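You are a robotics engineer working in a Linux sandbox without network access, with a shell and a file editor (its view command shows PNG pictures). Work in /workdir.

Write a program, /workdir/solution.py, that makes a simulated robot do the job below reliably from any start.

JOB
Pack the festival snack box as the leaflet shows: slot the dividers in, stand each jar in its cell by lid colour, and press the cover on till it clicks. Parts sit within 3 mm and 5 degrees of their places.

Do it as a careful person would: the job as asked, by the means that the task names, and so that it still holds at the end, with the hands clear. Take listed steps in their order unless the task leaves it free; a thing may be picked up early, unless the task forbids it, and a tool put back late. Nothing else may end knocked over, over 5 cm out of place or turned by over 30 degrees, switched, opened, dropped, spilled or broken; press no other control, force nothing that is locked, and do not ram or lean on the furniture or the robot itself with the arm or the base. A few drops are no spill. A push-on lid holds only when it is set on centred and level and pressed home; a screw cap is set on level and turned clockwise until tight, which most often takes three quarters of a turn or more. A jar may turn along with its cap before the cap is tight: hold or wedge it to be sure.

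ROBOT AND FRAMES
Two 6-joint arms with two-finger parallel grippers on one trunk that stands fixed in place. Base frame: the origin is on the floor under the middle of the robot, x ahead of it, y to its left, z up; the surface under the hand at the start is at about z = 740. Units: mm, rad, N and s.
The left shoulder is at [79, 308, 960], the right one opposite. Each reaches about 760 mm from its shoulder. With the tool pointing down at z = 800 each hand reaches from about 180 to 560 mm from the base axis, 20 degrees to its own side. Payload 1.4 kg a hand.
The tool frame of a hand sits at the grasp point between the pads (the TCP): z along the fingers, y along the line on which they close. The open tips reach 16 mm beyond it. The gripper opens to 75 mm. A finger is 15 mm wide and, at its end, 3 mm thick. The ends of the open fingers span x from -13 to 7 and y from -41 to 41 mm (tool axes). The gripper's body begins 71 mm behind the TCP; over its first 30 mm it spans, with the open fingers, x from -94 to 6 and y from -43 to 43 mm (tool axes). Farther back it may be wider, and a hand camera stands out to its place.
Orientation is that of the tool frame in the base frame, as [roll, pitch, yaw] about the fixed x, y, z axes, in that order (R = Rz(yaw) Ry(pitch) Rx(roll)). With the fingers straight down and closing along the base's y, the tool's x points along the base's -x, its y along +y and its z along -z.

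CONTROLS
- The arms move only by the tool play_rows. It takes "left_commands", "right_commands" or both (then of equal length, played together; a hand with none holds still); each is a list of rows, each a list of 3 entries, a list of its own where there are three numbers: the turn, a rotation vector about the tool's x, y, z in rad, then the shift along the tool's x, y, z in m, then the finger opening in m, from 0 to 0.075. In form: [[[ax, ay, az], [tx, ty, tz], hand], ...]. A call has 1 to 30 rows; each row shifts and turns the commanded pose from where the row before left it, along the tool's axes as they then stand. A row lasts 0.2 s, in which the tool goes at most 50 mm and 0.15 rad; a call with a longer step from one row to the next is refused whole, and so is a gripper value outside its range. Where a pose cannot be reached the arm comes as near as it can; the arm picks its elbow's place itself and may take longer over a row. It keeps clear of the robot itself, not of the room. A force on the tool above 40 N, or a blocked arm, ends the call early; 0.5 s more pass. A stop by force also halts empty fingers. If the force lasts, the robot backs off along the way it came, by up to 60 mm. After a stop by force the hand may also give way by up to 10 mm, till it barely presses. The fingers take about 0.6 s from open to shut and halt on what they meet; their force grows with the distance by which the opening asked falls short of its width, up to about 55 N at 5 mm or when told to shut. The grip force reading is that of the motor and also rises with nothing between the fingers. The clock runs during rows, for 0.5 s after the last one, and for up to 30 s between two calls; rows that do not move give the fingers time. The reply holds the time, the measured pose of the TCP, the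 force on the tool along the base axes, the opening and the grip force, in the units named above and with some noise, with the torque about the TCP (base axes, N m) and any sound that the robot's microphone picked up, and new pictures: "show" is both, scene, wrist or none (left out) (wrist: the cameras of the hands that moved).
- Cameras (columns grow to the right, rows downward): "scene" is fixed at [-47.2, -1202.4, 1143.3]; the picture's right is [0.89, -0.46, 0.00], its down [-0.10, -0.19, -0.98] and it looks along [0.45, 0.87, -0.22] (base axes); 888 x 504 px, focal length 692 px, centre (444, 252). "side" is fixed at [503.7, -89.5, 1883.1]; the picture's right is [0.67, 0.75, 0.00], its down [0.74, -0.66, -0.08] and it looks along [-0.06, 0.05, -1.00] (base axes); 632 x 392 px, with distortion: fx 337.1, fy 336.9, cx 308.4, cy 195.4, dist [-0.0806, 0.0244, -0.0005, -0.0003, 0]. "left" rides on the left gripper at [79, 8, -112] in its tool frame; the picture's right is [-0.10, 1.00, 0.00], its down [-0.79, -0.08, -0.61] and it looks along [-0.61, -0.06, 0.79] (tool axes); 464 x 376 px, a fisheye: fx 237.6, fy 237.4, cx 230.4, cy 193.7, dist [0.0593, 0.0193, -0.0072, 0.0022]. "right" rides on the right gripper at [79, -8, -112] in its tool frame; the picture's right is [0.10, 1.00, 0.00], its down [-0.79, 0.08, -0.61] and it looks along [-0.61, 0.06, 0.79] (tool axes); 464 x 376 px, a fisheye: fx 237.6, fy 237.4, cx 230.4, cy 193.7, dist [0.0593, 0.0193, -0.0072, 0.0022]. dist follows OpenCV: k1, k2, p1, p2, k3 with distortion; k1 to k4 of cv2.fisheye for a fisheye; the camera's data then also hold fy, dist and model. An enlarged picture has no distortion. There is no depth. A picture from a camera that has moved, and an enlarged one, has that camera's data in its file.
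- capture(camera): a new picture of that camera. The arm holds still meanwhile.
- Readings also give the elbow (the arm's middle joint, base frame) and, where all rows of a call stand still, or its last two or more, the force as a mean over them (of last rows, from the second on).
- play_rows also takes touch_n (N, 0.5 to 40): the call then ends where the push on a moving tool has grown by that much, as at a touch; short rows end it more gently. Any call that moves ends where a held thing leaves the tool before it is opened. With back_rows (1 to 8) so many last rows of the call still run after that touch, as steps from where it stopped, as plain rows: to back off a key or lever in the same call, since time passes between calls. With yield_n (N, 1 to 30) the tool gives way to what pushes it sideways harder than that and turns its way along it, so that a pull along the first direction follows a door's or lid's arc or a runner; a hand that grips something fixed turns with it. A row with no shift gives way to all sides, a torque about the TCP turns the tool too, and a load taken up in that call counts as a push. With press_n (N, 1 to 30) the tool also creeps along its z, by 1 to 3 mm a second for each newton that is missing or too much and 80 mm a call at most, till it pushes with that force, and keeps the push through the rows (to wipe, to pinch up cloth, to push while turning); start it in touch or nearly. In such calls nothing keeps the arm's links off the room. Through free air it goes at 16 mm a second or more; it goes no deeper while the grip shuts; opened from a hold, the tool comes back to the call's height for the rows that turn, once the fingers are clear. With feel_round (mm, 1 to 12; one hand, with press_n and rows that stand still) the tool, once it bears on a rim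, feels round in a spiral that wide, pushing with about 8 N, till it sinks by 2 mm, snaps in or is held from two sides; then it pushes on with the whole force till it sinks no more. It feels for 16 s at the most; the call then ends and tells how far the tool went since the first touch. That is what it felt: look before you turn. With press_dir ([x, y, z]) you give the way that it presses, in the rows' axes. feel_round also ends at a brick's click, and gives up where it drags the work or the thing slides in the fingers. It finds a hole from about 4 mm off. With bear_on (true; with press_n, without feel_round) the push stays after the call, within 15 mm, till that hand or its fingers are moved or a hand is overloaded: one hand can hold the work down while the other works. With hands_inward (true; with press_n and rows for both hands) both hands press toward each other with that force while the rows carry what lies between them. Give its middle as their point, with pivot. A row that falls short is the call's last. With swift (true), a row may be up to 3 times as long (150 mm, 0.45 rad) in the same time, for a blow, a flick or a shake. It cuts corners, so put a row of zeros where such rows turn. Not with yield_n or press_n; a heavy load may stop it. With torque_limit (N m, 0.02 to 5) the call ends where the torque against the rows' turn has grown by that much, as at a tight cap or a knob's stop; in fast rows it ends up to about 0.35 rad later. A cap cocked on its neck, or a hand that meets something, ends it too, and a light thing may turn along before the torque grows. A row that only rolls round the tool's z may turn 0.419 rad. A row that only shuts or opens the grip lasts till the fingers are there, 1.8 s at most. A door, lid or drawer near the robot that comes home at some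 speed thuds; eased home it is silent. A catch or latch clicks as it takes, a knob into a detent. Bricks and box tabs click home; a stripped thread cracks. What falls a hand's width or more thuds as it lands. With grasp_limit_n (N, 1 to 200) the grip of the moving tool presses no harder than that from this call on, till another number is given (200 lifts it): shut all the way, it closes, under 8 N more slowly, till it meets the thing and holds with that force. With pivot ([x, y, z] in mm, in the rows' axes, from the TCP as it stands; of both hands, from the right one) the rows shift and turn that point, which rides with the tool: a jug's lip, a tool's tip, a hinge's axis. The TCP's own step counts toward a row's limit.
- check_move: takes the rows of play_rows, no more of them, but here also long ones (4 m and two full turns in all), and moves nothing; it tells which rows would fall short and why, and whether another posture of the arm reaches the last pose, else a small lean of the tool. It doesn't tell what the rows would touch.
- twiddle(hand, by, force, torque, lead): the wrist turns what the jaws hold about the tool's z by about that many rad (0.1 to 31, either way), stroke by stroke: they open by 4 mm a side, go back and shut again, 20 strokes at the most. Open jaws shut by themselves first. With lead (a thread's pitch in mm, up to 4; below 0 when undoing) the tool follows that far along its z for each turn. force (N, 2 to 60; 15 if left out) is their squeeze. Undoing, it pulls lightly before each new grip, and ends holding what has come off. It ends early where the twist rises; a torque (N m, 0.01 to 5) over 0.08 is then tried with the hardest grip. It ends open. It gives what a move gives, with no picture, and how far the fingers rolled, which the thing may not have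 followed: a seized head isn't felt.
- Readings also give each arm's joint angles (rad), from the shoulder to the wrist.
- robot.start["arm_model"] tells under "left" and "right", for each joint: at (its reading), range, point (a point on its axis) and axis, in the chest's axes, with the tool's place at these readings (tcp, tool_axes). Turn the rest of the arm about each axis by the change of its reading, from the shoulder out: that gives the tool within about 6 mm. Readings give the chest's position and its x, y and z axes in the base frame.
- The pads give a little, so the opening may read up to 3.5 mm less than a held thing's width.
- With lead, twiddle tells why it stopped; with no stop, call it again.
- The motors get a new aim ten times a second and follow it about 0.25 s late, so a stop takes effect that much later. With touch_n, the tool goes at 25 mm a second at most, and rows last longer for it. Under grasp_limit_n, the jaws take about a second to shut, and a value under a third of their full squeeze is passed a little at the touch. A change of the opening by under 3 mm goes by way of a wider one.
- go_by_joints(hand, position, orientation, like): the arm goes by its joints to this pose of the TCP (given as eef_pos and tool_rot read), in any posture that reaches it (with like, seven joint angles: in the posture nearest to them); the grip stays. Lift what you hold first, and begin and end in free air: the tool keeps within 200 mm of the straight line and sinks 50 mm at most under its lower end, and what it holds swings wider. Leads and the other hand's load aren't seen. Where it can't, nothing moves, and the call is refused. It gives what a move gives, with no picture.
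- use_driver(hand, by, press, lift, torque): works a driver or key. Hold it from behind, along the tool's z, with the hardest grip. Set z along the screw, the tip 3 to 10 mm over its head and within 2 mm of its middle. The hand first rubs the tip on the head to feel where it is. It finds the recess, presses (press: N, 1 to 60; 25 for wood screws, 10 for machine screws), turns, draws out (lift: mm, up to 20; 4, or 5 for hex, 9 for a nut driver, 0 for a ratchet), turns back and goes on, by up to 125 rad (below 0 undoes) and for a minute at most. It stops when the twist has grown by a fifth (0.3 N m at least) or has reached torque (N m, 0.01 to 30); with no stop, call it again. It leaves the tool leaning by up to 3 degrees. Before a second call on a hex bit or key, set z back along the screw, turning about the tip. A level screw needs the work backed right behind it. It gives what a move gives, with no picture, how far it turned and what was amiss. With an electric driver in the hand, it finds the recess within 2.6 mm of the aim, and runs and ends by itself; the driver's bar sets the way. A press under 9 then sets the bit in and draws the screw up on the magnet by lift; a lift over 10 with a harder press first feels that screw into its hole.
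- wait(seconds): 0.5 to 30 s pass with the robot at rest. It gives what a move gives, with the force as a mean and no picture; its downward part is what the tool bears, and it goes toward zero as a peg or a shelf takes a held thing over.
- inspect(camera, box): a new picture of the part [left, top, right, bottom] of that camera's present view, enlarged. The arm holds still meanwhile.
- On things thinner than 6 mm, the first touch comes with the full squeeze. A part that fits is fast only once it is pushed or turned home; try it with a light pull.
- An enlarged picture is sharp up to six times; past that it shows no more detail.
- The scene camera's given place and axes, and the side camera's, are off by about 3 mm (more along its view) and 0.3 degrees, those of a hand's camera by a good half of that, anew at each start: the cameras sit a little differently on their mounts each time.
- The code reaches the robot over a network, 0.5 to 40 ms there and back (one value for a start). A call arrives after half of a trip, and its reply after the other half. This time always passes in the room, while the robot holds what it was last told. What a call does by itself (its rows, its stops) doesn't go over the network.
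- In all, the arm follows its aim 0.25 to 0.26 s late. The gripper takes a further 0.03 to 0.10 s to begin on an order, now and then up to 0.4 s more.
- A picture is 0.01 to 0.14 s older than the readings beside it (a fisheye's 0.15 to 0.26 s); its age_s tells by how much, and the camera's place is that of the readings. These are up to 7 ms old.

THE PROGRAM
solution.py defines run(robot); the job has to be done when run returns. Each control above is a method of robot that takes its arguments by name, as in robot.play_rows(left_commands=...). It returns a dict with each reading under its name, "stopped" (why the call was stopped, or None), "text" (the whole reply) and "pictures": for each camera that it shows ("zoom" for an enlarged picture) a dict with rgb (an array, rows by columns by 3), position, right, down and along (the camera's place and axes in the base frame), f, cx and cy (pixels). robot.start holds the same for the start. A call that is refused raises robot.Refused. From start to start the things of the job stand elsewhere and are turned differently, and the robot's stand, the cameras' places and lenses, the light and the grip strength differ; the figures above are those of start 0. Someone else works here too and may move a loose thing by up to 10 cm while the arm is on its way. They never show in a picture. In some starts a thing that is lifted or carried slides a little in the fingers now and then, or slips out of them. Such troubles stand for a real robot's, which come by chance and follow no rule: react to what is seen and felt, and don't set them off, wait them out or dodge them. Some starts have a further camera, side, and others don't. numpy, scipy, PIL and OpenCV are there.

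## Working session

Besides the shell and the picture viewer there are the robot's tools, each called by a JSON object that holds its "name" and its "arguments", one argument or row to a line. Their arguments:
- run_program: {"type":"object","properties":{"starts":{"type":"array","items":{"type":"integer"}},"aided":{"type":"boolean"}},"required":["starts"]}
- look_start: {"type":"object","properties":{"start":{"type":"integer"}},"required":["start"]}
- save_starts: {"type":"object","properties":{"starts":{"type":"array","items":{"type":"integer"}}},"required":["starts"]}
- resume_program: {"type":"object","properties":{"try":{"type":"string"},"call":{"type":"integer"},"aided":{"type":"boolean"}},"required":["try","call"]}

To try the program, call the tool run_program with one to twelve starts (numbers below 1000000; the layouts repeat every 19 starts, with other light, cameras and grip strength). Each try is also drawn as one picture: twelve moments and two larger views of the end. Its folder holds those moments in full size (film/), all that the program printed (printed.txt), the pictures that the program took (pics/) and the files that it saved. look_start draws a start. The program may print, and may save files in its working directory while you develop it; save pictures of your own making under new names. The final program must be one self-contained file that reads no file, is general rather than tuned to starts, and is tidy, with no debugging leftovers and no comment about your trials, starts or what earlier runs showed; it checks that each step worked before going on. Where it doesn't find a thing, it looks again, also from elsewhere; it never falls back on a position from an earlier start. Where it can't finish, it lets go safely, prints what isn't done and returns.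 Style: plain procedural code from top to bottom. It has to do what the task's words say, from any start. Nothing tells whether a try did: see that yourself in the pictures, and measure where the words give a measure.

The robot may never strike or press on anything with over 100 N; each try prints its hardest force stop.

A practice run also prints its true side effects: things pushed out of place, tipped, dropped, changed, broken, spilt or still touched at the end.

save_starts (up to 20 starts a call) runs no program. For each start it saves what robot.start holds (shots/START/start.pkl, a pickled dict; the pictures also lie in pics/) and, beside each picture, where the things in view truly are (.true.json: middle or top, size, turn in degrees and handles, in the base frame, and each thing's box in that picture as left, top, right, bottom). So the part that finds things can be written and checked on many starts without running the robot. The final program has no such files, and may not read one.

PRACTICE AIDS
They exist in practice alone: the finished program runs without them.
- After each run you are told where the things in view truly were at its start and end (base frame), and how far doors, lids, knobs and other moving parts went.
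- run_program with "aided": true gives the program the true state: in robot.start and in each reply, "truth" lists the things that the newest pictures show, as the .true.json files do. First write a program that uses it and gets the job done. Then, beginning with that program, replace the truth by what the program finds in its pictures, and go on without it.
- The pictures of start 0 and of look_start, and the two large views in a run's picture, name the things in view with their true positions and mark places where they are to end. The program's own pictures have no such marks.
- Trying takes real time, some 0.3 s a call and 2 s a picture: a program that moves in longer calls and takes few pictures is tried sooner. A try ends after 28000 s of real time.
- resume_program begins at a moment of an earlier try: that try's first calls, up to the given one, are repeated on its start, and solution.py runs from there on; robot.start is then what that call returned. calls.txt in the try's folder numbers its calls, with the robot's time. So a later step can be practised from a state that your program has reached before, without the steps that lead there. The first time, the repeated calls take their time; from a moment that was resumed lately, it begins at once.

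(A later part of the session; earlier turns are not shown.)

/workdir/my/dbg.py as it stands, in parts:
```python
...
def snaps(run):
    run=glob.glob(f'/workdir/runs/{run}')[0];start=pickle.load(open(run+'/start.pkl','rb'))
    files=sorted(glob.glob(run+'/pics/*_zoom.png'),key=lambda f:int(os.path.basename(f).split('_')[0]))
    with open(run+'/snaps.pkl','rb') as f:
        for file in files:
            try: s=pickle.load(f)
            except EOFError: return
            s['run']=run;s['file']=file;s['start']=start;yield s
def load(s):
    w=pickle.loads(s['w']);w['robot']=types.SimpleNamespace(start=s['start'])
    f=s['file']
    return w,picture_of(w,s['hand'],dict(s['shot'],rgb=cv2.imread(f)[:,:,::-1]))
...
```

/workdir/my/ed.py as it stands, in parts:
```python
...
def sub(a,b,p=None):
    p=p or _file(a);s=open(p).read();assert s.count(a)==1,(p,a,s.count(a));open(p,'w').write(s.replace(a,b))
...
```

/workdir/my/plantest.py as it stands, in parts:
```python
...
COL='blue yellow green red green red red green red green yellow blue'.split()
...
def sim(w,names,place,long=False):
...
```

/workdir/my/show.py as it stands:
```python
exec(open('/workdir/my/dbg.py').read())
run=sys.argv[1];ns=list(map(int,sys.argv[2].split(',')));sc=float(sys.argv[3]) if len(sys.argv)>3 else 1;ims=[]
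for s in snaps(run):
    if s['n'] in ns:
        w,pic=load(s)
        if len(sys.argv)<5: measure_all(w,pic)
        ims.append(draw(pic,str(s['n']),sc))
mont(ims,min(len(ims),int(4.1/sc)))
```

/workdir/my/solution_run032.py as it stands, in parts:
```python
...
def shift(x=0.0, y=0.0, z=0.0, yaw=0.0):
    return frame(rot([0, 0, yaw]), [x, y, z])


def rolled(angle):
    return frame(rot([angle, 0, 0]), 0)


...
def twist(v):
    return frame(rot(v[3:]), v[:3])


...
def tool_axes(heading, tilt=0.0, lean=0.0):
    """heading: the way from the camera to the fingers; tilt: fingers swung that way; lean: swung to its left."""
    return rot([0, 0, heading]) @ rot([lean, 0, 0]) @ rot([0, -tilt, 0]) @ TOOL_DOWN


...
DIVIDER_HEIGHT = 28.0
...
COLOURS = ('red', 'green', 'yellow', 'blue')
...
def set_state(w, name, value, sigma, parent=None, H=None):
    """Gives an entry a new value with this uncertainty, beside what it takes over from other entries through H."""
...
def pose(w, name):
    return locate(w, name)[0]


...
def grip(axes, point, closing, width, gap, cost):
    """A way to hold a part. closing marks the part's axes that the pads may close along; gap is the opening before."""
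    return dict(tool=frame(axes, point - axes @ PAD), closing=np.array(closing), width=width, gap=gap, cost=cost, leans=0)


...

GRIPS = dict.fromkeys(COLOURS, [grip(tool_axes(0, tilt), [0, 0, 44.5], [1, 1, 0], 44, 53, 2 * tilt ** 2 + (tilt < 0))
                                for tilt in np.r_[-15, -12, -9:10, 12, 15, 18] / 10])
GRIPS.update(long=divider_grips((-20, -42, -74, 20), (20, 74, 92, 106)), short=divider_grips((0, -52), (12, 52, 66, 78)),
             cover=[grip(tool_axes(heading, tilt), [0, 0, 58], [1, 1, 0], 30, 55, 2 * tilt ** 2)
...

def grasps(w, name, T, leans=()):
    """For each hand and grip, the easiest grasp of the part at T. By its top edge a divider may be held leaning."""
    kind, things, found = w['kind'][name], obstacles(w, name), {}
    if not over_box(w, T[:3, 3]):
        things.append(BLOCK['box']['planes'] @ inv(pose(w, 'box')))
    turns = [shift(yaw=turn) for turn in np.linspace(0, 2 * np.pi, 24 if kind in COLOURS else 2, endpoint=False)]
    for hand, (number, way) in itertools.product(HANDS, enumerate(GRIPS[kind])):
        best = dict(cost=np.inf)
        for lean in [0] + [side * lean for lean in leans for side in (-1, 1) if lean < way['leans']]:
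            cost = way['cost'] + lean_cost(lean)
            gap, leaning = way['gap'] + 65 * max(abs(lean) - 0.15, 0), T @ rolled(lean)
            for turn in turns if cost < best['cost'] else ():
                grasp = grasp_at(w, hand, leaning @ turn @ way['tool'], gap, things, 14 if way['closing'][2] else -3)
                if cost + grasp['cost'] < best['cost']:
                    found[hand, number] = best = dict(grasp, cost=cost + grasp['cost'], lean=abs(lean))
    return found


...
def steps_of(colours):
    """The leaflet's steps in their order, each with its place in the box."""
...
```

View /workdir/my/a.png

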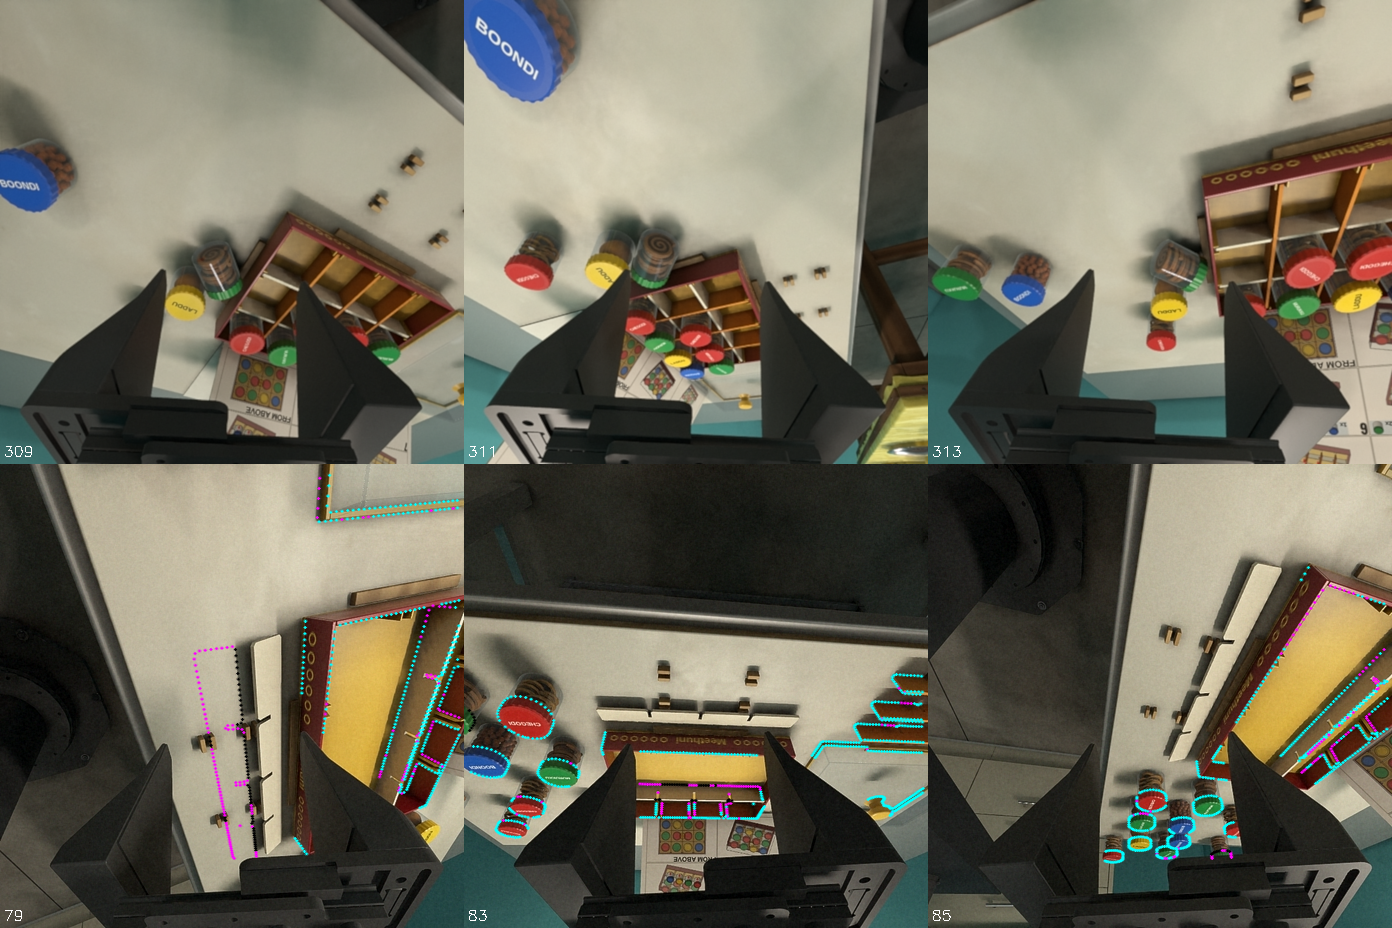

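```bash
cd /workdir && cat my/ed.py && cat > my/e9.py <<'E'
exec(open('/workdir/my/ed.py').read())
sub('''GRIPS = dict.fromkeys(COLOURS, [grip(tool_axes(0, tilt), [0, 0, 44.5], [1, 1, 0], 44, 53, 2 * tilt ** 2 + (tilt < 0))
                                for tilt in np.r_[-15, -12, -9:10, 12, 15, 18] / 10])
''','''def jar_grips():
    """By the lid, or by the body if the jar lies on its side."""
    return ([grip(tool_axes(0, tilt), [0, 0, 44.5], [1, 1, 0], 44, 53, 2 * tilt ** 2 + (tilt < 0))
             for tilt in np.r_[-15, -12, -9:10, 12, 15, 18] / 10]
            + [grip(tool_axes(0, tilt), [0, 0, z], [1, 1, 0], 41, 52, 8) for tilt in (-1.5, -1.2, 1.5, 1.8, 2.1) for z in (12, 26)])


GRIPS = dict.fromkeys(COLOURS, jar_grips())
''')
sub('''def grasps(w, name, T, leans=()):''','''def levelled(T):
    """A divider that lies aslant, turned some way toward the level. Fingers set for that reach past both its edges."""
    turn = np.clip(np.arctan(T[2, 2] / (T[2, 1] + 1e-9)), -0.25, 0.25)
    return T @ shift(z=DIVIDER_HEIGHT / 2) @ rolled(turn) @ shift(z=-DIVIDER_HEIGHT / 2)


def grasps(w, name, T, leans=()):''')
sub('''            gap, leaning = way['gap'] + 65 * max(abs(lean) - 0.15, 0), T @ rolled(lean)
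''','''            gap, leaning = way['gap'] + 65 * max(abs(lean) - 0.15, 0), levelled(T) if way['closing'][2] else T @ rolled(lean)
''')
E
python my/e9.py && cat > my/n3.py <<'E'
import sys;__name__='x'
exec(open('/workdir/my/plantest.py').read())
S=steps_of(COL)
for run,n,i,T in (('031_start76','short 3',4,None),('031_start91','green 14',14,None),('031_start92','long 0',1,np.r_[-107.4,-3.8,1.4,np.radians([53.3,-52.9,-78.1])])):
    s=list(snaps(run))[-1];w,pic=load(s);t0=time.time()
    if T is not None: set_state(w,n,pose(w,'box')@twist(T),[0]*6);w['kind'][n]='long'
    print(run,sim(w,[n],S[i]['place'],True),time.time()-t0)
E
python my/n3.py; for s in 79 81 87; do echo "#### $s"; grep -E "==|PUT|FALLEN|FORGET|DROP|PLAN|FAILED|STOP|HEARD|TAKE|gap 0|NOTE" runs/031_start$s/trace.txt | awk '/PACK short/{f=1} /PACK blue/{f=0} f' | cut -c1-170; done
```

```text
import re,glob
def _file(a):
    fs=[f for f in sorted(glob.glob('/workdir/src/p*.py')) if a in open(f).read()];assert len(fs)==1,(a,fs);return fs[0]
def sub(a,b,p=None):
    p=p or _file(a);s=open(p).read();assert s.count(a)==1,(p,a,s.count(a));open(p,'w').write(s.replace(a,b))
def subf(name,new):
    p=_file('def '+name+'(');s=open(p).read()
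    m=re.compile(r'^def '+name+r'\(.*?\n(?=\n\n|\Z)',re.S|re.M).search(s);assert m,name
    open(p,'w').write(s[:m.start()]+new.lstrip('\n')+s[m.end():] if new else s[:m.start()]+s[m.end()+2:])
031_start76 (' l28.3[h90/t0/l-9/e29 h-25/t-0/l-0/e-4 x52 to[-64. 204.  38.]] l25.6[h-25/t6/l56/e14 h-0/t11/l0/e-35 x-52 to[ 0. 58.  4.]]', 'short 3') 2.1337878704071045
031_start91 (' r24.8[h43/t31/l-2/e-7 h90/t30/l-0/e23 x0 to[-160. -286.   22.]] r3.9[h90/t-44/l-0/e-21 h15/t46/l0/e-14 x0 to[-58.  29.   4.]]', 'green 14') 15.538337707519531
031_start92 (' l57.7[h89/t-17/l7/e2 h114/t-17/l0/e7 x106 to[-54. 202.  38.]] l38.1[h-66/t-0/l-0/e-2 h-26/t-0/l-0/e3 x106 to[-47. 195.  38.]] l26.0[h-26/t8/l47/e18 h-91/t11/l0/e-43 x-42 to[-29.   0.   4.]]', 'long 0') 4.799498558044434
#### 79
126 ==== PACK short [  0. -58.] box [464.9  -5. ] -1.21
126 == TAKE short 2 left [356. 281. 780.] cost 1.3 lean 0 0 tilt 23 heading -91 t 403.1
132 gap 0.0 2.2 54.9 moved [-0.1  0.1 -0.1]
151 PUT short 2 True off (np.float64(0.2), array([-0. , -0.1, -0.4]))
151 ==== PACK short [0. 0.] box [464.9  -5. ] -1.21
151 == TAKE short 4 left [286. 280. 780.] cost 0.6 lean 0 0 tilt 11 heading -91 t 463.5
158 gap 0.0 2.2 54.8 moved [ 1.  -0.1  0. ]
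159 DROPPING in row 12
159 STOP dev drop
161 FORGET short 4 [285.5 280.6 752. ]
166 NOTE left hand out of reach, approached as far as the arm can: row 8 (row 8: the arm would meet the robot's body; short by 4.0 mm and 0.07 rad)
169 NOTE left hand out of reach, approached as far as the arm can: row 2 (row 2: the arm would meet the robot's body; short by 4.0 mm and 0.035 rad)
172 NOTE left hand out of reach, approached as far as the arm can: row 2 (row 2: the arm would meet the robot's body; short by 5.0 mm and 0.052 rad)
175 FALLEN short 4 [-157.5  270.2    1.2][-51.6 -51.5  78.9] [(0.96, 102, [-157.0, 270.0, 1.0]), (0.97, 96, [-157.0, 270.0, 1.0])] 29
175 == TAKE short 3 left [321. 280. 780.] cost 0.9 lean 0 0 tilt 11 heading -91 t 505.6
181 gap 0.0 2.2 55.1 moved [-0.9  0.3 -0. ]
193 PUT short 3 True off (np.float64(0.4), array([-0.1, -0. ,  0.2]))
193 ==== PACK short [ 0. 58.] box [464.9  -5. ] -1.21
193 == TAKE short 4 left [302. 217. 776.] cost 27.8 lean 0 0 STOPOVER [-65.2 377.6  38.5][  25.1 -113.5 -113.5] tilt 0 heading 89 t 564.6
201 gap 0.0 0.0 35.0 moved [11.1  1.7 -5. ]
203 TAKE -> False
203 PUT short 4 False off (inf, array([ -92.5, -107.5,  -37.1]))
203 == TAKE short 4 left [302. 217. 776.] cost 27.8 lean 0 0 STOPOVER [-65.1 377.6  38.5][  25.1 -113.5 -113.5] tilt 0 heading 89 t 591.1
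209 gap 0.0 0.0 38.8 moved [10.9  1.  -4.8]
211 TAKE -> False
211 FORGET short 4 [312.3 268.2 752. ]
211 PUT short 4 False off False
217 FALLEN short 4 [-156.8  270.5    1.3][-52.3 -52.9  78.5] [(0.97, 209, [-157.0, 270.0, 1.0]), (0.97, 209, [-157.0, 270.0, 1.0])] 20
217 == TAKE short 4 left [303. 217. 776.] cost 27.8 lean 0 0 STOPOVER [-65.1 377.6  38.5][  25.1 -113.5 -113.5] tilt 0 heading 89 t 620.0
224 gap 0.0 0.0 38.7 moved [11.1  1.9 -4.7]
226 TAKE -> False
226 PUT short 4 False off (inf, array([ -93.1, -108.2,  -35.6]))
226 == TAKE short 4 left [301. 216. 776.] cost 27.7 lean 0 0 STOPOVER [-65.1 377.6  38.5][  25.1 -113.5 -113.5] tilt 0 heading 89 t 656.2
232 gap 0.0 26.8 55.3 moved [ 3.7 -0.2 -1.6]
239 PUT short 4 False off (np.float64(1.8), array([1.3, 1.4, 0. ]))
239 == TAKE short 4 left [353. 368. 797.] cost 24.6 lean 0.4 0 tilt 7 heading 24 t 680.8
244 gap 0.0 2.3 55.8 moved [ 1.4 -0.6  3.7]
260 PUT short 4 True off (np.float64(0.7), array([0.1, 0. , 0.4]))
#### 81
106 ==== PACK short [  0. -58.] box [570.1 159.2] 1.84
106 == TAKE short 4 left [376. 430. 780.] cost 1.0 lean 0 0 tilt 23 heading 92 t 308.0
114 gap 0.0 2.2 52.7 moved [-2.4 -0.5 -0.3]
115 DROPPING in row 12
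115 STOP dev drop
117 FORGET short 4 [378.2 430.7 752. ]
123 FALLEN short 4 False [(1.0, 99, [-158.0, 266.0, 1.0]), (1.0, 97, [-158.0, 266.0, 2.0])] 17
129 FALLEN short 4 [-157.4  265.6    1.5][ 52.  -52.3 -79.2] [(1.0, 131, [-157.0, 266.0, 1.0]), (1.0, 128, [-157.0, 266.0, 2.0])] 26
129 == TAKE short 2 left [446. 433. 780.] cost 1.0 lean 0 0 tilt 23 heading 92 t 381.8
135 gap 0.0 2.2 53.0 moved [-2.4  0.2  0.5]
155 PUT short 2 True off (np.float64(0.3), array([-0.2,  0.1, -0.2]))
155 ==== PACK short [0. 0.] box [570.1 159.2] 1.84
155 == TAKE short 3 left [411. 432. 780.] cost 1.1 lean 0 0 tilt 17 heading 92 t 461.7
162 gap 0.0 2.2 52.9 moved [0.3 0.2 0.1]
174 PUT short 3 True off (np.float64(0.3), array([-0.2,  0.1, -0.3]))
174 ==== PACK short [ 0. 58.] box [570.1 159.2] 1.84
174 == TAKE short 4 left [396. 368. 776.] cost 27.9 lean 0 0 STOPOVER [-63.7 378.3  38.5][  25.  -113.6 -113.6] tilt 0 heading 91 t 511.7
183 gap 0.0 0.0 31.8 moved [ 5.2  3.3 -2.6]
185 TAKE -> False
185 PUT short 4 False off (inf, array([ -93.7, -112.6,  -36.8]))
185 == TAKE short 4 left [396. 368. 776.] cost 27.9 lean 0 0 STOPOVER [-63.7 378.3  38.5][  25.  -113.5 -113.5] tilt 0 heading 91 t 541.8
191 gap 0.0 0.0 31.5 moved [ 9.8  1.9 -4.9]
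193 TAKE -> False
193 FORGET short 4 [403.1 419.2 752. ]
193 PUT short 4 False off False
199 FALLEN short 4 [-156.6  265.9    1.2][ 52.1 -52.2 -78.9] [(0.95, 203, [-157.0, 266.0, 1.0]), (0.94, 200, [-157.0, 266.0, 1.0])] 22
199 == TAKE short 4 left [397. 368. 776.] cost 28.0 lean 0 0 STOPOVER [-63.7 378.3  38.5][  25.  -113.5 -113.5] tilt 0 heading 92 t 569.8
207 STOP stopped in row 1 (left hand): the force on the tool passed its limit at 40 N (the readings are from after the stop); the commanded pose is now the measured one
209 gap 0.0 0.0 32.0 moved [-2.   0.4  1.3]
211 TAKE -> False
211 PUT short 4 False off (inf, array([ -94.9, -113.2,  -35.4]))
211 == TAKE short 4 left [395. 367. 776.] cost 27.9 lean 0 0 STOPOVER [-63.7 378.3  38.5][  25.  -113.5 -113.5] tilt 0 heading 91 t 611.5
217 gap 0.0 0.0 32.9 moved [-1.   0.6 -0.3]
219 TAKE -> False
219 FORGET short 4 [402.9 419.  752. ]
219 PUT short 4 False off False
225 FALLEN short 4 [-159.5  265.2    1. ][ 49.7 -49.8 -79.8] [(1.0, 227, [-160.0, 265.0, 1.0]), (1.0, 225, [-159.0, 265.0, 1.0])] 21
225 == TAKE short 4 left [395. 367. 777.] cost 28.2 lean 0 0 STOPOVER [-63.7 378.4  38.5][  25.  -113.5 -113.5] tilt 0 heading 92 t 639.3
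232 gap 0.0 0.0 37.1 moved [10.4  3.3 -6.5]
234 TAKE -> False
234 PUT short 4 False off (inf, array([ -97.8, -114.2,  -35.3]))
234 == TAKE short 4 left [393. 366. 777.] cost 28.2 lean 0 0 STOPOVER [-63.6 378.4  38.5][  25.  -113.5 -113.5] tilt 0 heading 92 t 674.1
241 gap 0.0 26.8 53.1 moved [ 4.4  1.2 -3. ]
250 PUT short 4 False off (np.float64(2.0), array([1.5, 1.4, 0. ]))
250 == TAKE short 4 left [439. 526. 797.] cost 24.8 lean 0.4 0 tilt 9 heading 27 t 704.4
257 gap 0.0 2.2 53.6 moved [1.1 0.3 4.7]
273 PUT short 4 True off (np.float64(0.2), array([-0. , -0.2, -0.2]))
#### 87
141 ==== PACK short [  0. -58.] box [514.3  53.6] 2.24
141 == TAKE short 3 left [390. 325. 780.] cost 1.6 lean 0 0 tilt 29 heading 92 t 414.1
145 TAKE -> False
145 PUT short 3 False off (np.float64(470.0), array([-113.9,  338. ,   -4. ]))
145 == TAKE short 3 left [390. 325. 780.] cost 1.6 lean 0 0 tilt 29 heading 92 t 432.1
147 TAKE -> False
147 FORGET short 3 [389.5 329.  752. ]
147 PUT short 3 False off False
153 FALLEN short 3 [-114.1  274.5   13.2][-87.6  88.  -55.3] [(0.97, 220, [-114.0, 275.0, 13.0]), (0.89, 199, [-89.0, 274.0, 1.0])] 20
153 == TAKE short 4 left [355. 324. 780.] cost 1.6 lean 0 0 tilt 29 heading 92 t 450.1
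159 gap 0.0 2.2 56.1 moved [ 1.6 -0.3  0. ]
174 PUT short 4 True off (np.float64(0.7), array([-0. ,  0.2,  0.6]))
174 ==== PACK short [0. 0.] box [514.3  53.6] 2.24
174 == TAKE short 2 left [320. 324. 780.] cost 0.8 lean 0 0 tilt 17 heading 92 t 514.5
181 gap 0.0 2.2 56.0 moved [ 0.8  0.1 -0.4]
199 PUT short 2 True off (np.float64(0.6), array([-0.1,  0.1,  0.4]))
199 ==== PACK short [ 0. 58.] box [514.3  53.6] 2.24
199 PLAN ['short 3'] None 2.4
199 PLAN ['short 3'] None 2.9
199 PLAN ['short 3'] None 2.2
199 == SLIDE short 3 left [  2.5 -65. ]
205 FORGET short 3 [392.1 258.9 752. ]
211 FALLEN short 3 [-108.7  211.5   -1.1][-52.   51.9 -78.8] [(0.91, 216, [-109.0, 211.0, -1.0]), (0.88, 225, [-107.0, 212.0, -3.0])] 20
211 == TAKE short 3 left [406. 207. 776.] cost 36.5 lean 0 0 STOPOVER [-65.2 203.1  38.5][ 88.4 -19.7 -19.7] tilt 16 heading 92 t 621.8
221 gap 0.0 0.0 34.2 moved [-9.3  1.8 -3.8]
223 TAKE -> False
223 PUT short 3 False off (inf, array([-44.3,   8.4, -40.1]))
223 == TAKE short 3 left [411. 183. 774.] cost 31.1 lean 0 0 STOPOVER [-47.2 194.6  38.5][ 88.4 -19.7 -19.7] tilt 0 heading 92 t 669.6
229 gap 0.0 0.0 33.4 moved [-4.4  1.  -2.9]
231 TAKE -> False
231 FORGET short 3 [398.8 259.8 752. ]
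231 PUT short 3 False off False
238 FALLEN short 3 [-106.9  211.1    1.5][-69.4  69.  -69. ] [(0.96, 174, [-107.0, 211.0, -1.0]), (0.85, 216, [-105.0, 211.0, -4.0])] 20
238 == TAKE short 3 left [413. 193. 769.] cost 32.4 lean 0 0 STOPOVER [-47.1 194.6  38.5][ 88.4 -19.7 -19.7] tilt 17 heading 93 t 702.5
252 gap 0.0 26.7 55.8 moved [-0.2  0.4 -1.1]
253 DROPPING in row 8
253 STOP dev drop
253 HEARD thud
255 FORGET short 3 [402.8 260.9 752. ]
261 FALLEN short 3 [-105.4  210.7    1.5][-69.3  69.3 -69.3] [(0.98, 226, [-105.0, 211.0, -2.0]), (0.89, 222, [-104.0, 211.0, -4.0])] 32
261 == TAKE short 3 left [418. 192. 769.] cost 32.0 lean 0 0 STOPOVER [-47.1 194.6  38.5][ 88.4 -19.7 -19.7] tilt 17 heading 92 t 772.4
272 gap 0.0 26.7 55.9 moved [-0.8  0.2 -0.2]
279 PUT short 3 False off (np.float64(1.7), array([-1.2,  1.5,  0. ]))
279 == TAKE short 3 left [403. 255. 801.] cost 25.5 lean 0.6 0 tilt 6 heading -23 t 836.0
285 gap 0.0 2.2 56.2 moved [0.8 1.4 2.7]
300 PUT short 3 True off (np.float64(0.3), array([-0.1, -0. ,  0.1]))
```

```bash
cd /workdir && awk '$1>=139 && $1<=149' runs/031_start87/trace.txt | cut -c1-250; python my/show.py 031_start87 142,144,147 1.3
```

```text
139 move l 8 [484.  94. 835.] err [-0.6  0.6 -1.8] [0.2 0.4 0.1] F [ 0.  0. -2.] w 20.1
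140 look l box:0.63/358 long0:0.94/79 | at [-29.1  -0.1  18. ] tilt[ 0.1 -0. ] off[-0.1 -0.   0. ] E[-0.1 -0.1  0. ]
141 look r box:0.67/315 long0:0.93/176 short3!:0.00/18 | at [-29.1  -0.   18.3] tilt[ 0.1 -0.2] off[-0.   0.   0.3] E[-0.1 -0.   0.3]
141 PUT long 0 True off (np.float64(0.5), array([-0. ,  0. ,  0.3]))
141 ==== PACK short [  0. -58.] box [514.3  53.6] 2.24
141 == TAKE short 3 left [390. 325. 780.] cost 1.6 lean 0 0 tilt 29 heading 92 t 414.1
142 move r 22 [ 190. -500.  980.] err [ 1.7 -0.2 -0.2] [ 0.  -0.3 -0. ] F [-0.  2. -2.] w 75.0
144 move l 49 [390. 325. 835.] err [-1.2  0.9 -0.5] [ 0.  -0.2  0.2] F [-0. -1.  1.] w 74.7
145 look l short3!:0.20/119 | at [-113.9  280.    14. ] tilt[0. 0.] E[-11.9   6.    6. ]
145 TAKE -> False
145 PUT short 3 False off (np.float64(470.0), array([-113.9,  338. ,   -4. ]))
145 == TAKE short 3 left [390. 325. 780.] cost 1.6 lean 0 0 tilt 29 heading 92 t 432.1
146 move l 3 [390. 325. 835.] err [-0.3  0.9  1. ] [ 0.3 -0.1  0.1] F [-2.  0.  1.] w 74.7
147 look l short3!:0.20/113 | at [-114.  280.   14.] tilt[0. 0.] E[-12.   6.   6.]
147 TAKE -> False
147 FORGET short 3 [389.5 329.  752. ]
147 PUT short 3 False off False
148 move l 26 [380. 320. 915.] err [-0.1 -0.2  0. ] [-0.   0.  -0.2] F [-3. -0. -1.] w 74.7
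149 discover [] rejected [] 0.0
149 look l box:0.57/116
```

View /workdir/my/a.png

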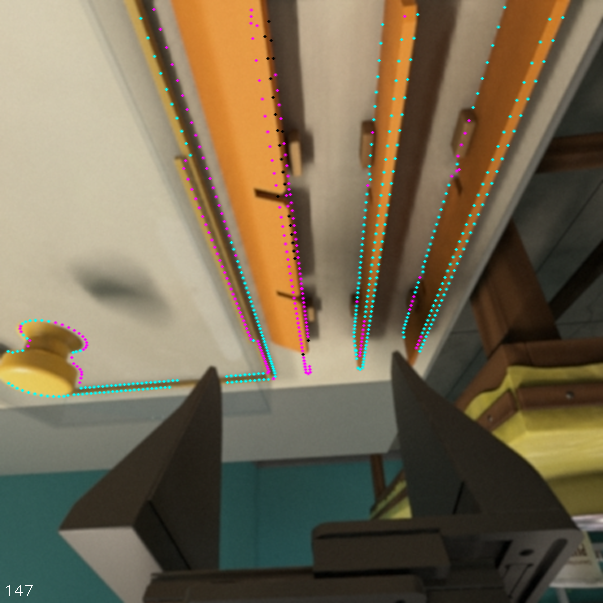

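```bash
cd /workdir && awk '$1>=60 && $1<=141' runs/031_start87/trace.txt | grep -E "==|short3|gap|FALLEN|move|HEARD" | cut -c1-200 | head -60
```

```text
60 move l 4 [391. -47. 961.] err [ 150.1  126.7 -135.4] [   4.2    9.1 -123.6] F [-5.  2. -0.] w 2.2
69 move l 26 [543.  79. 801.] err [0.5 0.7 3.3] [-0.6  0.4  0.3] F [-2.  1.  1.] w 2.2
70 move l 9 [543.  79. 781.] err [-0.6  0.3  0.8] [-0.2  0.2  0.2] F [0. 0. 0.] w 2.2
72 gap 20 20.1 0.1 moved [-0.3 -0.2 -0. ]
73 move l 8 [543.  79. 837.] err [ 0.9 -0.6 -0.9] [-0.  -0.1 -0.1] F [-3.  1. -0.] w 20.1
75 ==== PACK long [-29.   0.] box [514.3  53.6] 2.24
75 == TAKE long 0 left [356. 119. 776.] cost 29.8 lean 0 0 STOPOVER [-53.3 383.6  38.5][  41.7 -100.9 -100.9] tilt 0 heading -88 t 225.0
76 move r 21 [ 190. -500.  980.] err [-0.1  0.7 -1.6] [0.3 0.2 0.4] F [ 1. -1.  1.] w 75.0
77 move l 22 [335. 118. 827.] err [-2.1 -2.7  0.2] [-0.5  0.  -0.2] F [1. 0. 1.] w 74.7
79 move l 8 [356. 118. 775.] err [ 0.6 -1.5  1.7] [-0.1 -0.2 -0.2] F [-3.  1. -0.] w 40.9
82 gap 0.0 0.0 36.8 moved [-1.4  0.4 -2. ]
83 gap 41 40.3 0.0 moved [3.8 0.8 2. ]
84 move l 8 [333. 115. 825.] err [-1.4  0.2 -1.9] [-0.1  0.3 -0. ] F [ 0.  1. -2.] w 40.6
84 == TAKE long 0 left [356. 118. 776.] cost 29.7 lean 0 0 STOPOVER [-53.2 384.3  38.5][  41.6 -100.9 -100.9] tilt 0 heading -88 t 248.6
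85 move l 3 [335. 117. 827.] err [-0.1 -1.4 -0.1] [-0.1  0.3 -0.1] F [ 1.  1. -1.] w 74.4
87 move l 8 [357. 118. 776.] err [ 0.6 -0.7  1.1] [-0.2 -0.2  0.2] F [-2.  1.  1.] w 40.6
90 gap 0.0 0.0 39.2 moved [-3.1  0.5 -2.5]
91 gap 41 40.6 0.0 moved [3.3 0.2 2.6]
92 move l 8 [335. 115. 826.] err [-0.7 -0.9 -0.2] [-0.2 -0.1 -0.1] F [ 1. -0. -2.] w 40.9
93 move l 19 [335.  45. 915.] err [ 0.4 -0.4 -0.2] [-0.2  0.   0.1] F [-3.  2. -0.] w 74.7
95 move l 11 [290.  37. 904.] err [-2.2 -0.1 -1.5] [ 0.2  0.3 -0. ] F [ 2. -1.  1.] w 74.7
97 move l 19 [332. 100. 904.] err [-0.8  0.5 -0.7] [ 0.2  0.2 -0. ] F [ 1. -2.  1.] w 74.7
98 FALLEN long 0 [-164.4   -0.8    9.5][69.4 61.8 65.9] [(0.97, 437, [-164.0, -1.0, 9.0]), (0.97, 433, [-164.0, -1.0, 9.0])] 37
98 == TAKE long 0 left [369. 119. 770.] cost 28.9 lean 0 0 STOPOVER [-53.2 384.7  38.5][  41.6 -101.  -101. ] tilt 0 heading -94 t 276.4
99 move l 14 [366. 119. 825.] err [-0.2 -1.5  0.8] [-0.3 -0.2 -0.1] F [-1.  0.  1.] w 74.7
101 move l 8 [369. 119. 771.] err [-2.5  1.8 -2.6] [ 0.2  0.5 -0. ] F [-1. -0.  1.] w 40.9
104 gap 0.0 27.0 55.7 moved [-0.4 -0.8  0. ]
106 move l 45 [386. 392. 842.] err [-0.8  0.7  1.3] [-0.   0.1  0.3] F [-1. -1.  1.] w 27.0
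108 move l 11 [385. 391. 799.] err [-0.8  0.6  0.2] [-0.   0.1 -0. ] F [ 0. -0.  2.] w 27.0
110 gap 41 40.9 0.0 moved [ 0.2 -0.6 -0.7]
111 move l 8 [384. 391. 855.] err [-0.4 -0.4  0.2] [-0.   0.3  0.2] F [-1.  1. -1.] w 40.9
111 == TAKE long 0 left [404. 417. 798.] cost 25.1 lean 0.4 0 tilt 0 heading 47 t 337.4
112 move l 27 [367. 451. 819.] err [-1.9  1.3 -2.8] [0.8 0.4 0.1] F [ 0. -1.  1.] w 75.0
114 move l 8 [403. 417. 798.] err [-13.2   4.7   1.5] [-3.2  3.3  2.4] F [-11.   7.   8.] w 35.6
115 move l 10 [403. 417. 798.] err [-13.    4.6   1.4] [-3.2  3.3  2.3] F [-11.   2.   5.] w 36.0
116 move l 10 [403. 417. 798.] err [-12.8   4.3   1.6] [-2.9  3.2  2. ] F [-10.   4.   5.] w 36.0
117 move l 10 [403. 417. 798.] err [-12.6   4.    1.1] [-2.6  3.1  1.8] F [-10.   3.   5.] w 36.0
118 move l 9 [403. 417. 798.] err [-11.7   3.8   1.7] [-3.   3.5  2. ] F [-9.  4.  4.] w 36.0
119 move l 9 [403. 417. 798.] err [-11.1   3.4   1.9] [-3.   3.3  1.9] F [-9.  4.  5.] w 36.0
120 look l box:0.76/84 short2:0.90/59/z4 short3!:0.03/59 long0:0.96/104 | at [-66.2 396.1  38.5] tilt[-0.  57.3] E[0.8 0.1 0.5]
121 move l 9 [403. 417. 798.] err [-11.5   2.7   3.2] [-3.2  2.8  1.7] F [-8.  2.  5.] w 35.6
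122 move l 9 [403. 417. 798.] err [-9.7  2.3  3.6] [-2.8  2.2  1.3] F [-7.  2.  6.] w 35.6
123 move l 8 [403. 417. 798.] err [-6.   2.3  3.2] [-1.8  1.2  0.9] F [-4.  1.  6.] w 35.6
124 move l 6 [403. 417. 798.] err [2.1 2.3 2. ] [ 0.7 -0.9 -0.2] F [-1. -1.  0.] w 36.0
126 gap 0.0 2.2 56.1 moved [-0.   0.4 -0. ]
128 move l 45 [484.  94. 820.] err [-0.1 -3.1  0.5] [ 0.1 -0.4 -0.4] F [-4.  3.  1.] w 2.2
129 move r 22 [308. -84. 989.] err [ 1.4 -0.5  1.6] [ 0.1 -0.2 -0.2] F [2. 1. 1.] w 75.0
132 move l 5 [308. -84. 989.] err [ 175.4  178.5 -167.7] [  19.4   43.7 -121.2] F [-5.  3.  0.] w 2.2
135 move l 26 [484.  94. 797.] err [ 0.5  2.1 -6.5] [-0.1  0.1  0.1] F [ 1. -0.  2.] w 2.2
136 move l 7 [484.  94. 777.] err [-0.1  1.4  3.4] [ 0.5 -0.2 -0.2] F [-0.  1.  2.] w 2.2
138 gap 20 20.1 0.1 moved [ 0.2 -0.2 -0. ]
139 move l 8 [484.  94. 835.] err [-0.6  0.6 -1.8] [0.2 0.4 0.1] F [ 0.  0. -2.] w 20.1
141 look r box:0.67/315 long0:0.93/176 short3!:0.00/18 | at [-29.1  -0.   18.3] tilt[ 0.1 -0.2] off[-0.   0.   0.3] E[-0.1 -0.   0.3]
141 ==== PACK short [  0. -58.] box [514.3  53.6] 2.24
141 == TAKE short 3 left [390. 325. 780.] cost 1.6 lean 0 0 tilt 29 heading 92 t 414.1
```

```bash
cd /workdir && awk '$1>=199 && $1<=209' runs/031_start81/trace.txt | cut -c1-200; echo; awk '$1>=470 && $1<=600' runs/031_start87/trace.txt | grep -vE "move|discover \[\]|settle" | cut -c1-190 | head -70
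```

```text
199 discover [] rejected [] 0.0
199 look l box:0.86/92
199 FALLEN short 4 [-156.6  265.9    1.2][ 52.1 -52.2 -78.9] [(0.95, 203, [-157.0, 266.0, 1.0]), (0.94, 200, [-157.0, 266.0, 1.0])] 22
199 == TAKE short 4 left [397. 368. 776.] cost 28.0 lean 0 0 STOPOVER [-63.7 378.3  38.5][  25.  -113.5 -113.5] tilt 0 heading 92 t 569.8
201 move l 33 [418. 368. 827.] err [0.8 0.2 1. ] [ 0.2  0.4 -0.5] F [-4. -0.  0.] w 75.0
202 look l short4:0.99/98 | at [-171.6  265.     8.8] tilt[ 0.1 52.7] E[-1.6  0.   1.8]
203 move l 8 [395. 367. 778.] err [-3.5  0.6 -0.4] [-0.4  0.5  0.2] F [ 3. -0.  2.] w 40.9
204 settle l True 1 [3.7 0.5] [0.5 1.7]
205 look l short4:0.89/80 | at [-171.5  265.2    8.6] tilt[ 0.  52.8] E[-1.5  0.2  1.6]
206 push 8 d [ 3.1  1.3 -2.1] F [-1.1 -1.5  5.1]
207 STOP stopped in row 1 (left hand): the force on the tool passed its limit at 40 N (the readings are from after the stop); the commanded pose is now the measured one
209 gap 0.0 0.0 32.0 moved [-2.   0.4  1.3]

470 look r box:0.58/45 yellow6:0.92/37 | at [-136.6 -316.4   26. ] tilt[0. 0.] E[ 0.4 -0.4  0. ]
472 look r box:0.63/30 yellow6:0.88/33/z4 green14!:0.60/10 | at [-136.6 -316.4   26. ] tilt[0. 0.] E[ 0.4 -0.4  0. ]
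475 look r box:0.70/177 yellow6:0.77/13 red10!:0.69/13 blue16!:0.52/23 | at [-59.7 -26.7  75.4] tilt[-0.4  0.5] off[-1.6  2.6 45.4] E[0.3 0.3 0.4] pad[ 0.  -0.1 45. ]
477 look r box:0.77/175 yellow6:0.67/21 red10!:0.50/10 cover17!:0.41/148 | at [-57.2 -28.3  35.6] tilt[0.3 0.5] off[1.1 0.7 5.6] E[-0.2 -0.3 -0.4] pad[ 0.   0.1 45. ]
481 look r box:0.78/172 yellow6:0.67/21 red10!:0.55/11 cover17!:0.38/148 | at [-58.  -28.5  35.5] tilt[0.3 0.4] off[0.2 0.5 5.5] E[-0.  -0.5  0.5] pad[ 0.1  0.1 44.9]
484 look r box:0.67/172 yellow6!:0.44/34 red10!:0.41/29 short3!:0.69/13 green14!:0.73/11 cover17!:0.39/207 | at [-57.8 -28.5  30. ] tilt[0. 0.] off[0.2 0.5 0. ] E[ 0.2 -0.5  0. ]
486 look r box:0.69/184 yellow6!:0.53/30 blue16!:0.75/12 cover17!:0.43/367 | at [-57.8 -28.5  30. ] tilt[0. 0.] off[0.2 0.5 0. ] E[ 0.2 -0.5  0. ]
488 look r box:0.64/185 yellow6!:0.38/26 red8!:0.52/23 cover17!:0.42/170 | at [-57.8 -28.5  30. ] tilt[0. 0.] off[0.2 0.5 0. ] E[ 0.2 -0.5  0. ]
488 PUT yellow 6 False off (np.float64(0.5), array([0.2, 0.5, 0. ]))
488 == TAKE yellow 6 left [456.  24. 808.] cost 0.3 lean 0 0 tilt 11 heading -27 t 1304.2
491 look l box:0.77/139 green12!:0.48/33 yellow6!:0.51/35 red8!:0.50/32 green7!:0.55/22 green14!:0.50/10 blue16!:0.41/22 | at [-57.8 -28.5  30. ] tilt[0. 0.] off[0.2 0.5 0. ] E[ 0.2 -0.5  0.
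491 TAKE -> False
491 PUT yellow 6 False off (np.float64(0.5), array([0.2, 0.5, 0. ]))
491 == TAKE yellow 6 left [456.  24. 808.] cost 0.3 lean 0 0 tilt 11 heading -27 t 1318.1
493 look l box:0.74/136 green12!:0.47/32 yellow6!:0.44/32 green7!:0.50/22 green14!:0.64/14 blue16!:0.50/24 | at [-57.8 -28.5  30. ] tilt[0. 0.] off[0.2 0.5 0. ] E[ 0.2 -0.5  0. ]
493 TAKE -> False
493 FORGET yellow 6 [457.7  22.9 752. ]
493 PUT yellow 6 False off False
495 look l box:0.71/188 green12!:0.44/32 red8!:0.57/28 yellow6!:0.64/11
497 look l box:0.64/169 green12:0.71/28/z3 long0!:0.30/104 red10!:0.54/24 red8!:0.59/17 long1!:0.47/19 green7!:0.58/24 yellow6!:0.31/29
499 look l box:0.64/220 blue16!:0.50/14 short4!:0.37/62 red11!:0.75/12 yellow6!:0.19/26 yellow6!:0.45/29/z4
499 FALLEN yellow 6 False [(0.35, 34, [-35.0, -43.0, 18.0]), (0.41, 12, [58.0, -6.0, 59.0])] 4
501 look l box:0.62/231 red13!:0.38/34 green7!:0.46/35 red8!:0.53/30 yellow6!:0.52/25/z4 yellow6!:0.29/38 yellow6!:0.00/31 yellow6!:0.41/22
503 look l box:0.69/189 green12!:0.38/34 long0!:0.39/106 red8!:0.47/32 red11!:0.47/19 cover17!:0.41/169 yellow6!:0.47/38
505 look l box:0.47/217 short4!:0.41/47 yellow6!:0.28/36/z3 yellow6!:0.11/38
505 FALLEN yellow 6 False [(0.53, 28, [88.0, -14.0, 2.0]), (0.48, 40, [158.0, 34.0, 30.0])] 4
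507 look l box:0.62/154 red13!:0.39/36/z4 green12!:0.55/20 long0!:0.30/72 green7:0.62/26/z4 red8!:0.50/16 long1!:0.38/16 blue16!:0.47/19 yellow6!:0.19/26
509 look l box:0.72/88 green12:0.86/29/z3 long0!:0.24/29 red10!:0.54/26 yellow15!:0.56/27 blue16!:0.80/10 cover17!:0.32/158 yellow6!:0.12/32
511 look l box:0.56/68 long0!:0.44/62 long1!:0.80/10 short4!:0.28/39
511 FALLEN yellow 6 [-58.  -27.6   4. ][ -0.    0.  -92.6] [(0.69, 45, [-57.0, -28.0, 5.0]), (0.68, 44, [-57.0, -28.0, 5.0])] 5
511 == TAKE yellow 6 left [456.  25. 808.] cost 0.3 lean 0 0 tilt 11 heading -30 t 1368.3
513 look l box:0.76/138 green12!:0.52/31 yellow6!:0.57/35 blue16!:0.52/23 green14!:0.64/14 | at [-58.  -27.6  30. ] tilt[ 0. -0.] off[0.  1.4 0. ] E[0.  0.4 0. ]
513 TAKE -> False
513 PUT yellow 6 False off (np.float64(1.4), array([0. , 1.4, 0. ]))
513 == TAKE yellow 6 left [456.  25. 808.] cost 0.3 lean 0 0 tilt 11 heading -30 t 1378.8
515 look l box:0.69/139 yellow6!:0.53/32 green7!:0.57/21 blue16!:0.50/22 green14!:0.60/15 | at [-58.  -27.6  30. ] tilt[ 0. -0.] off[0.  1.4 0. ] E[0.  0.4 0. ]
515 TAKE -> False
515 FORGET yellow 6 [457.5  23.8 752. ]
515 PUT yellow 6 False off False
517 look l box:0.67/202 green12!:0.50/32 red13!:0.47/36 red8!:0.44/27 blue16!:0.57/35 yellow6!:0.60/10
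519 look l box:0.65/165 long0!:0.30/103 red8!:0.53/17 long1!:0.50/18 yellow6!:0.31/29
521 look l box:0.65/219 green7!:0.59/29 blue16!:0.47/15 short4!:0.26/61 yellow6!:0.23/30 yellow6!:0.39/33
521 FALLEN yellow 6 False [(0.4, 36, [-35.0, -46.0, 19.0]), (0.35, 35, [-32.0, -23.0, 16.0])] 5
523 look l box:0.64/230 red13!:0.36/33 green7!:0.40/35 red8!:0.50/30 yellow6!:0.62/24/z3 yellow6!:0.29/38 yellow6!:0.00/25
525 look l box:0.69/193 green12!:0.47/34 long0!:0.42/107 red8!:0.48/31 red11!:0.53/19 cover17!:0.43/168 yellow6!:0.50/38
527 look l box:0.48/211 short4!:0.38/52 yellow6!:0.32/37/z3 yellow6!:0.32/38/z4
527 FALLEN yellow 6 False [(0.45, 43, [112.0, -16.0, -20.0]), (0.47, 27, [93.0, -51.0, 5.0])] 5
529 look l box:0.64/152 red13!:0.41/37/z3 long0!:0.28/72 green7!:0.52/25 red8!:0.56/16 long1!:0.41/17 blue16!:0.50/20 yellow6!:0.16/25
531 look l box:0.77/91 long0!:0.16/31 red10!:0.54/26 yellow15!:0.56/27 cover17!:0.32/157 yellow6!:0.14/29
533 look l box:0.59/68 long0!:0.42/62 long1!:0.90/10 short4!:0.25/40 green14!:0.53/19
533 FALLEN yellow 6 [-57.6 -28.2   4. ][ -0.    0.  -92.1] [(0.73, 46, [-57.0, -29.0, 5.0]), (0.68, 45, [-57.0, -29.0, 5.0])] 5
533 == TAKE yellow 6 left [457.  24. 808.] cost 0.2 lean 0 0 tilt 11 heading -30 t 1431.4
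535 look l box:0.75/139 green12!:0.48/31 yellow6!:0.53/34 green7!:0.56/25 blue16!:0.46/24 green14!:0.64/14 | at [-57.6 -28.2  30. ] tilt[-0. -0.] off[0.4 0.8 0. ] E[ 0.4 -0.2  0. ]
535 TAKE -> False
535 PUT yellow 6 False off (np.float64(0.9), array([0.4, 0.8, 0. ]))
535 == TAKE yellow 6 left [457.  24. 808.] cost 0.2 lean 0 0 tilt 11 heading -30 t 1441.7
537 look l box:0.72/134 green12!:0.42/31 yellow6:0.60/35 green7!:0.59/22 blue16!:0.45/22 green14!:0.62/13 | at [-58.3 -28.1  30. ] tilt[-0. -0.] off[-0.3  0.9  0. ] E[-0.3 -0.1  0. ]
539 look l box:0.76/88 red13!:0.64/11 yellow6:0.93/30 | at [-58.5 -28.1  30. ] tilt[-0. -0.] off[-0.5  0.9  0. ] E[-0.5 -0.1  0. ]
542 look l box:0.74/121 yellow6:0.82/17 green12!:0.53/36 red13!:0.57/21 green7!:0.53/19 yellow15!:0.45/33 blue16!:0.42/19 | at [-58.7 -28.3  73.2] tilt[-0.3  0.5] off[-0.5  0.8 43.2] E[ 0.3 
544 look l box:0.68/95 yellow6:1.00/16 red13!:0.70/10 red10!:0.80/10 green7!:0.30/10 red11!:0.54/28 | at [-57.4 -30.1  33.8] tilt[0.1 0.8] off[ 1.  -1.2  3.8] E[-0.4 -0.1 -0.2] pad[-0.3 -0.6
547 look l box:0.69/101 yellow6:0.88/16 red13!:0.80/10 red10!:0.67/12 green7!:0.36/11 red11!:0.44/25 | at [-58.6 -29.   33.4] tilt[-0.2  0.8] off[-0.2  0.   3.4] E[ 0.4 -0.   0.4] pad[-0.2 -
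550 look l box:0.73/124 green12!:0.41/32 yellow6!:0.53/32 green7!:0.59/22 yellow15!:0.56/36 blue16!:0.42/24 | at [-58.2 -29.   30. ] tilt[0. 0.] off[-0.2  0.   0. ] E[ 0.8  0.  -0. ]
552 look l box:0.65/170 yellow6!:0.38/26 green12!:0.56/36 red8!:0.50/22 yellow15!:0.62/13 | at [-58.2 -29.   30. ] tilt[0. 0.] off[-0.2  0.   0. ] E[ 0.8  0.  -0. ]
554 look l box:0.76/154 red13!:0.69/13 green7!:0.28/18 yellow6:0.64/33 | at [-58.7 -29.3  30. ] tilt[0. 0.] off[-0.7 -0.3  0. ] E[ 0.3 -0.3 -0. ]
554 PUT yellow 6 True off (np.float64(0.8), array([-0.7, -0.3,  0. ]))
554 ==== PACK blue [-58. -87.] box [514.3  53.6] 2.24
554 == TAKE blue 5 right [ 472. -274.  804.] cost 0.3 lean 0 0 tilt 0 heading 0 t 1478.6
558 look r box:0.61/41 blue5:0.92/37 | at [ -55.  -325.2   26. ] tilt[0. 0.] E[ 0.  -0.2  0. ]
563 look r box:1.00/19 blue5:1.00/30 | at [ -55.  -325.2   26. ] tilt[0. 0.] E[ 0.  -0.2  0. ]
567 look r box:0.60/101 blue5:0.86/22 green14!:0.30/20 yellow15!:0.53/17 blue16!:0.54/13 | at [-59.7 -86.1  71.8] tilt[-0.3  0.9] off[-2.   1.2 41.8] E[-0.7 -0.1 -1.2] pad[-0.1  1.4 42.7]
```

```bash
cd /workdir && python my/show.py 031_start87 484,491 2
```

```text
(no output)
```

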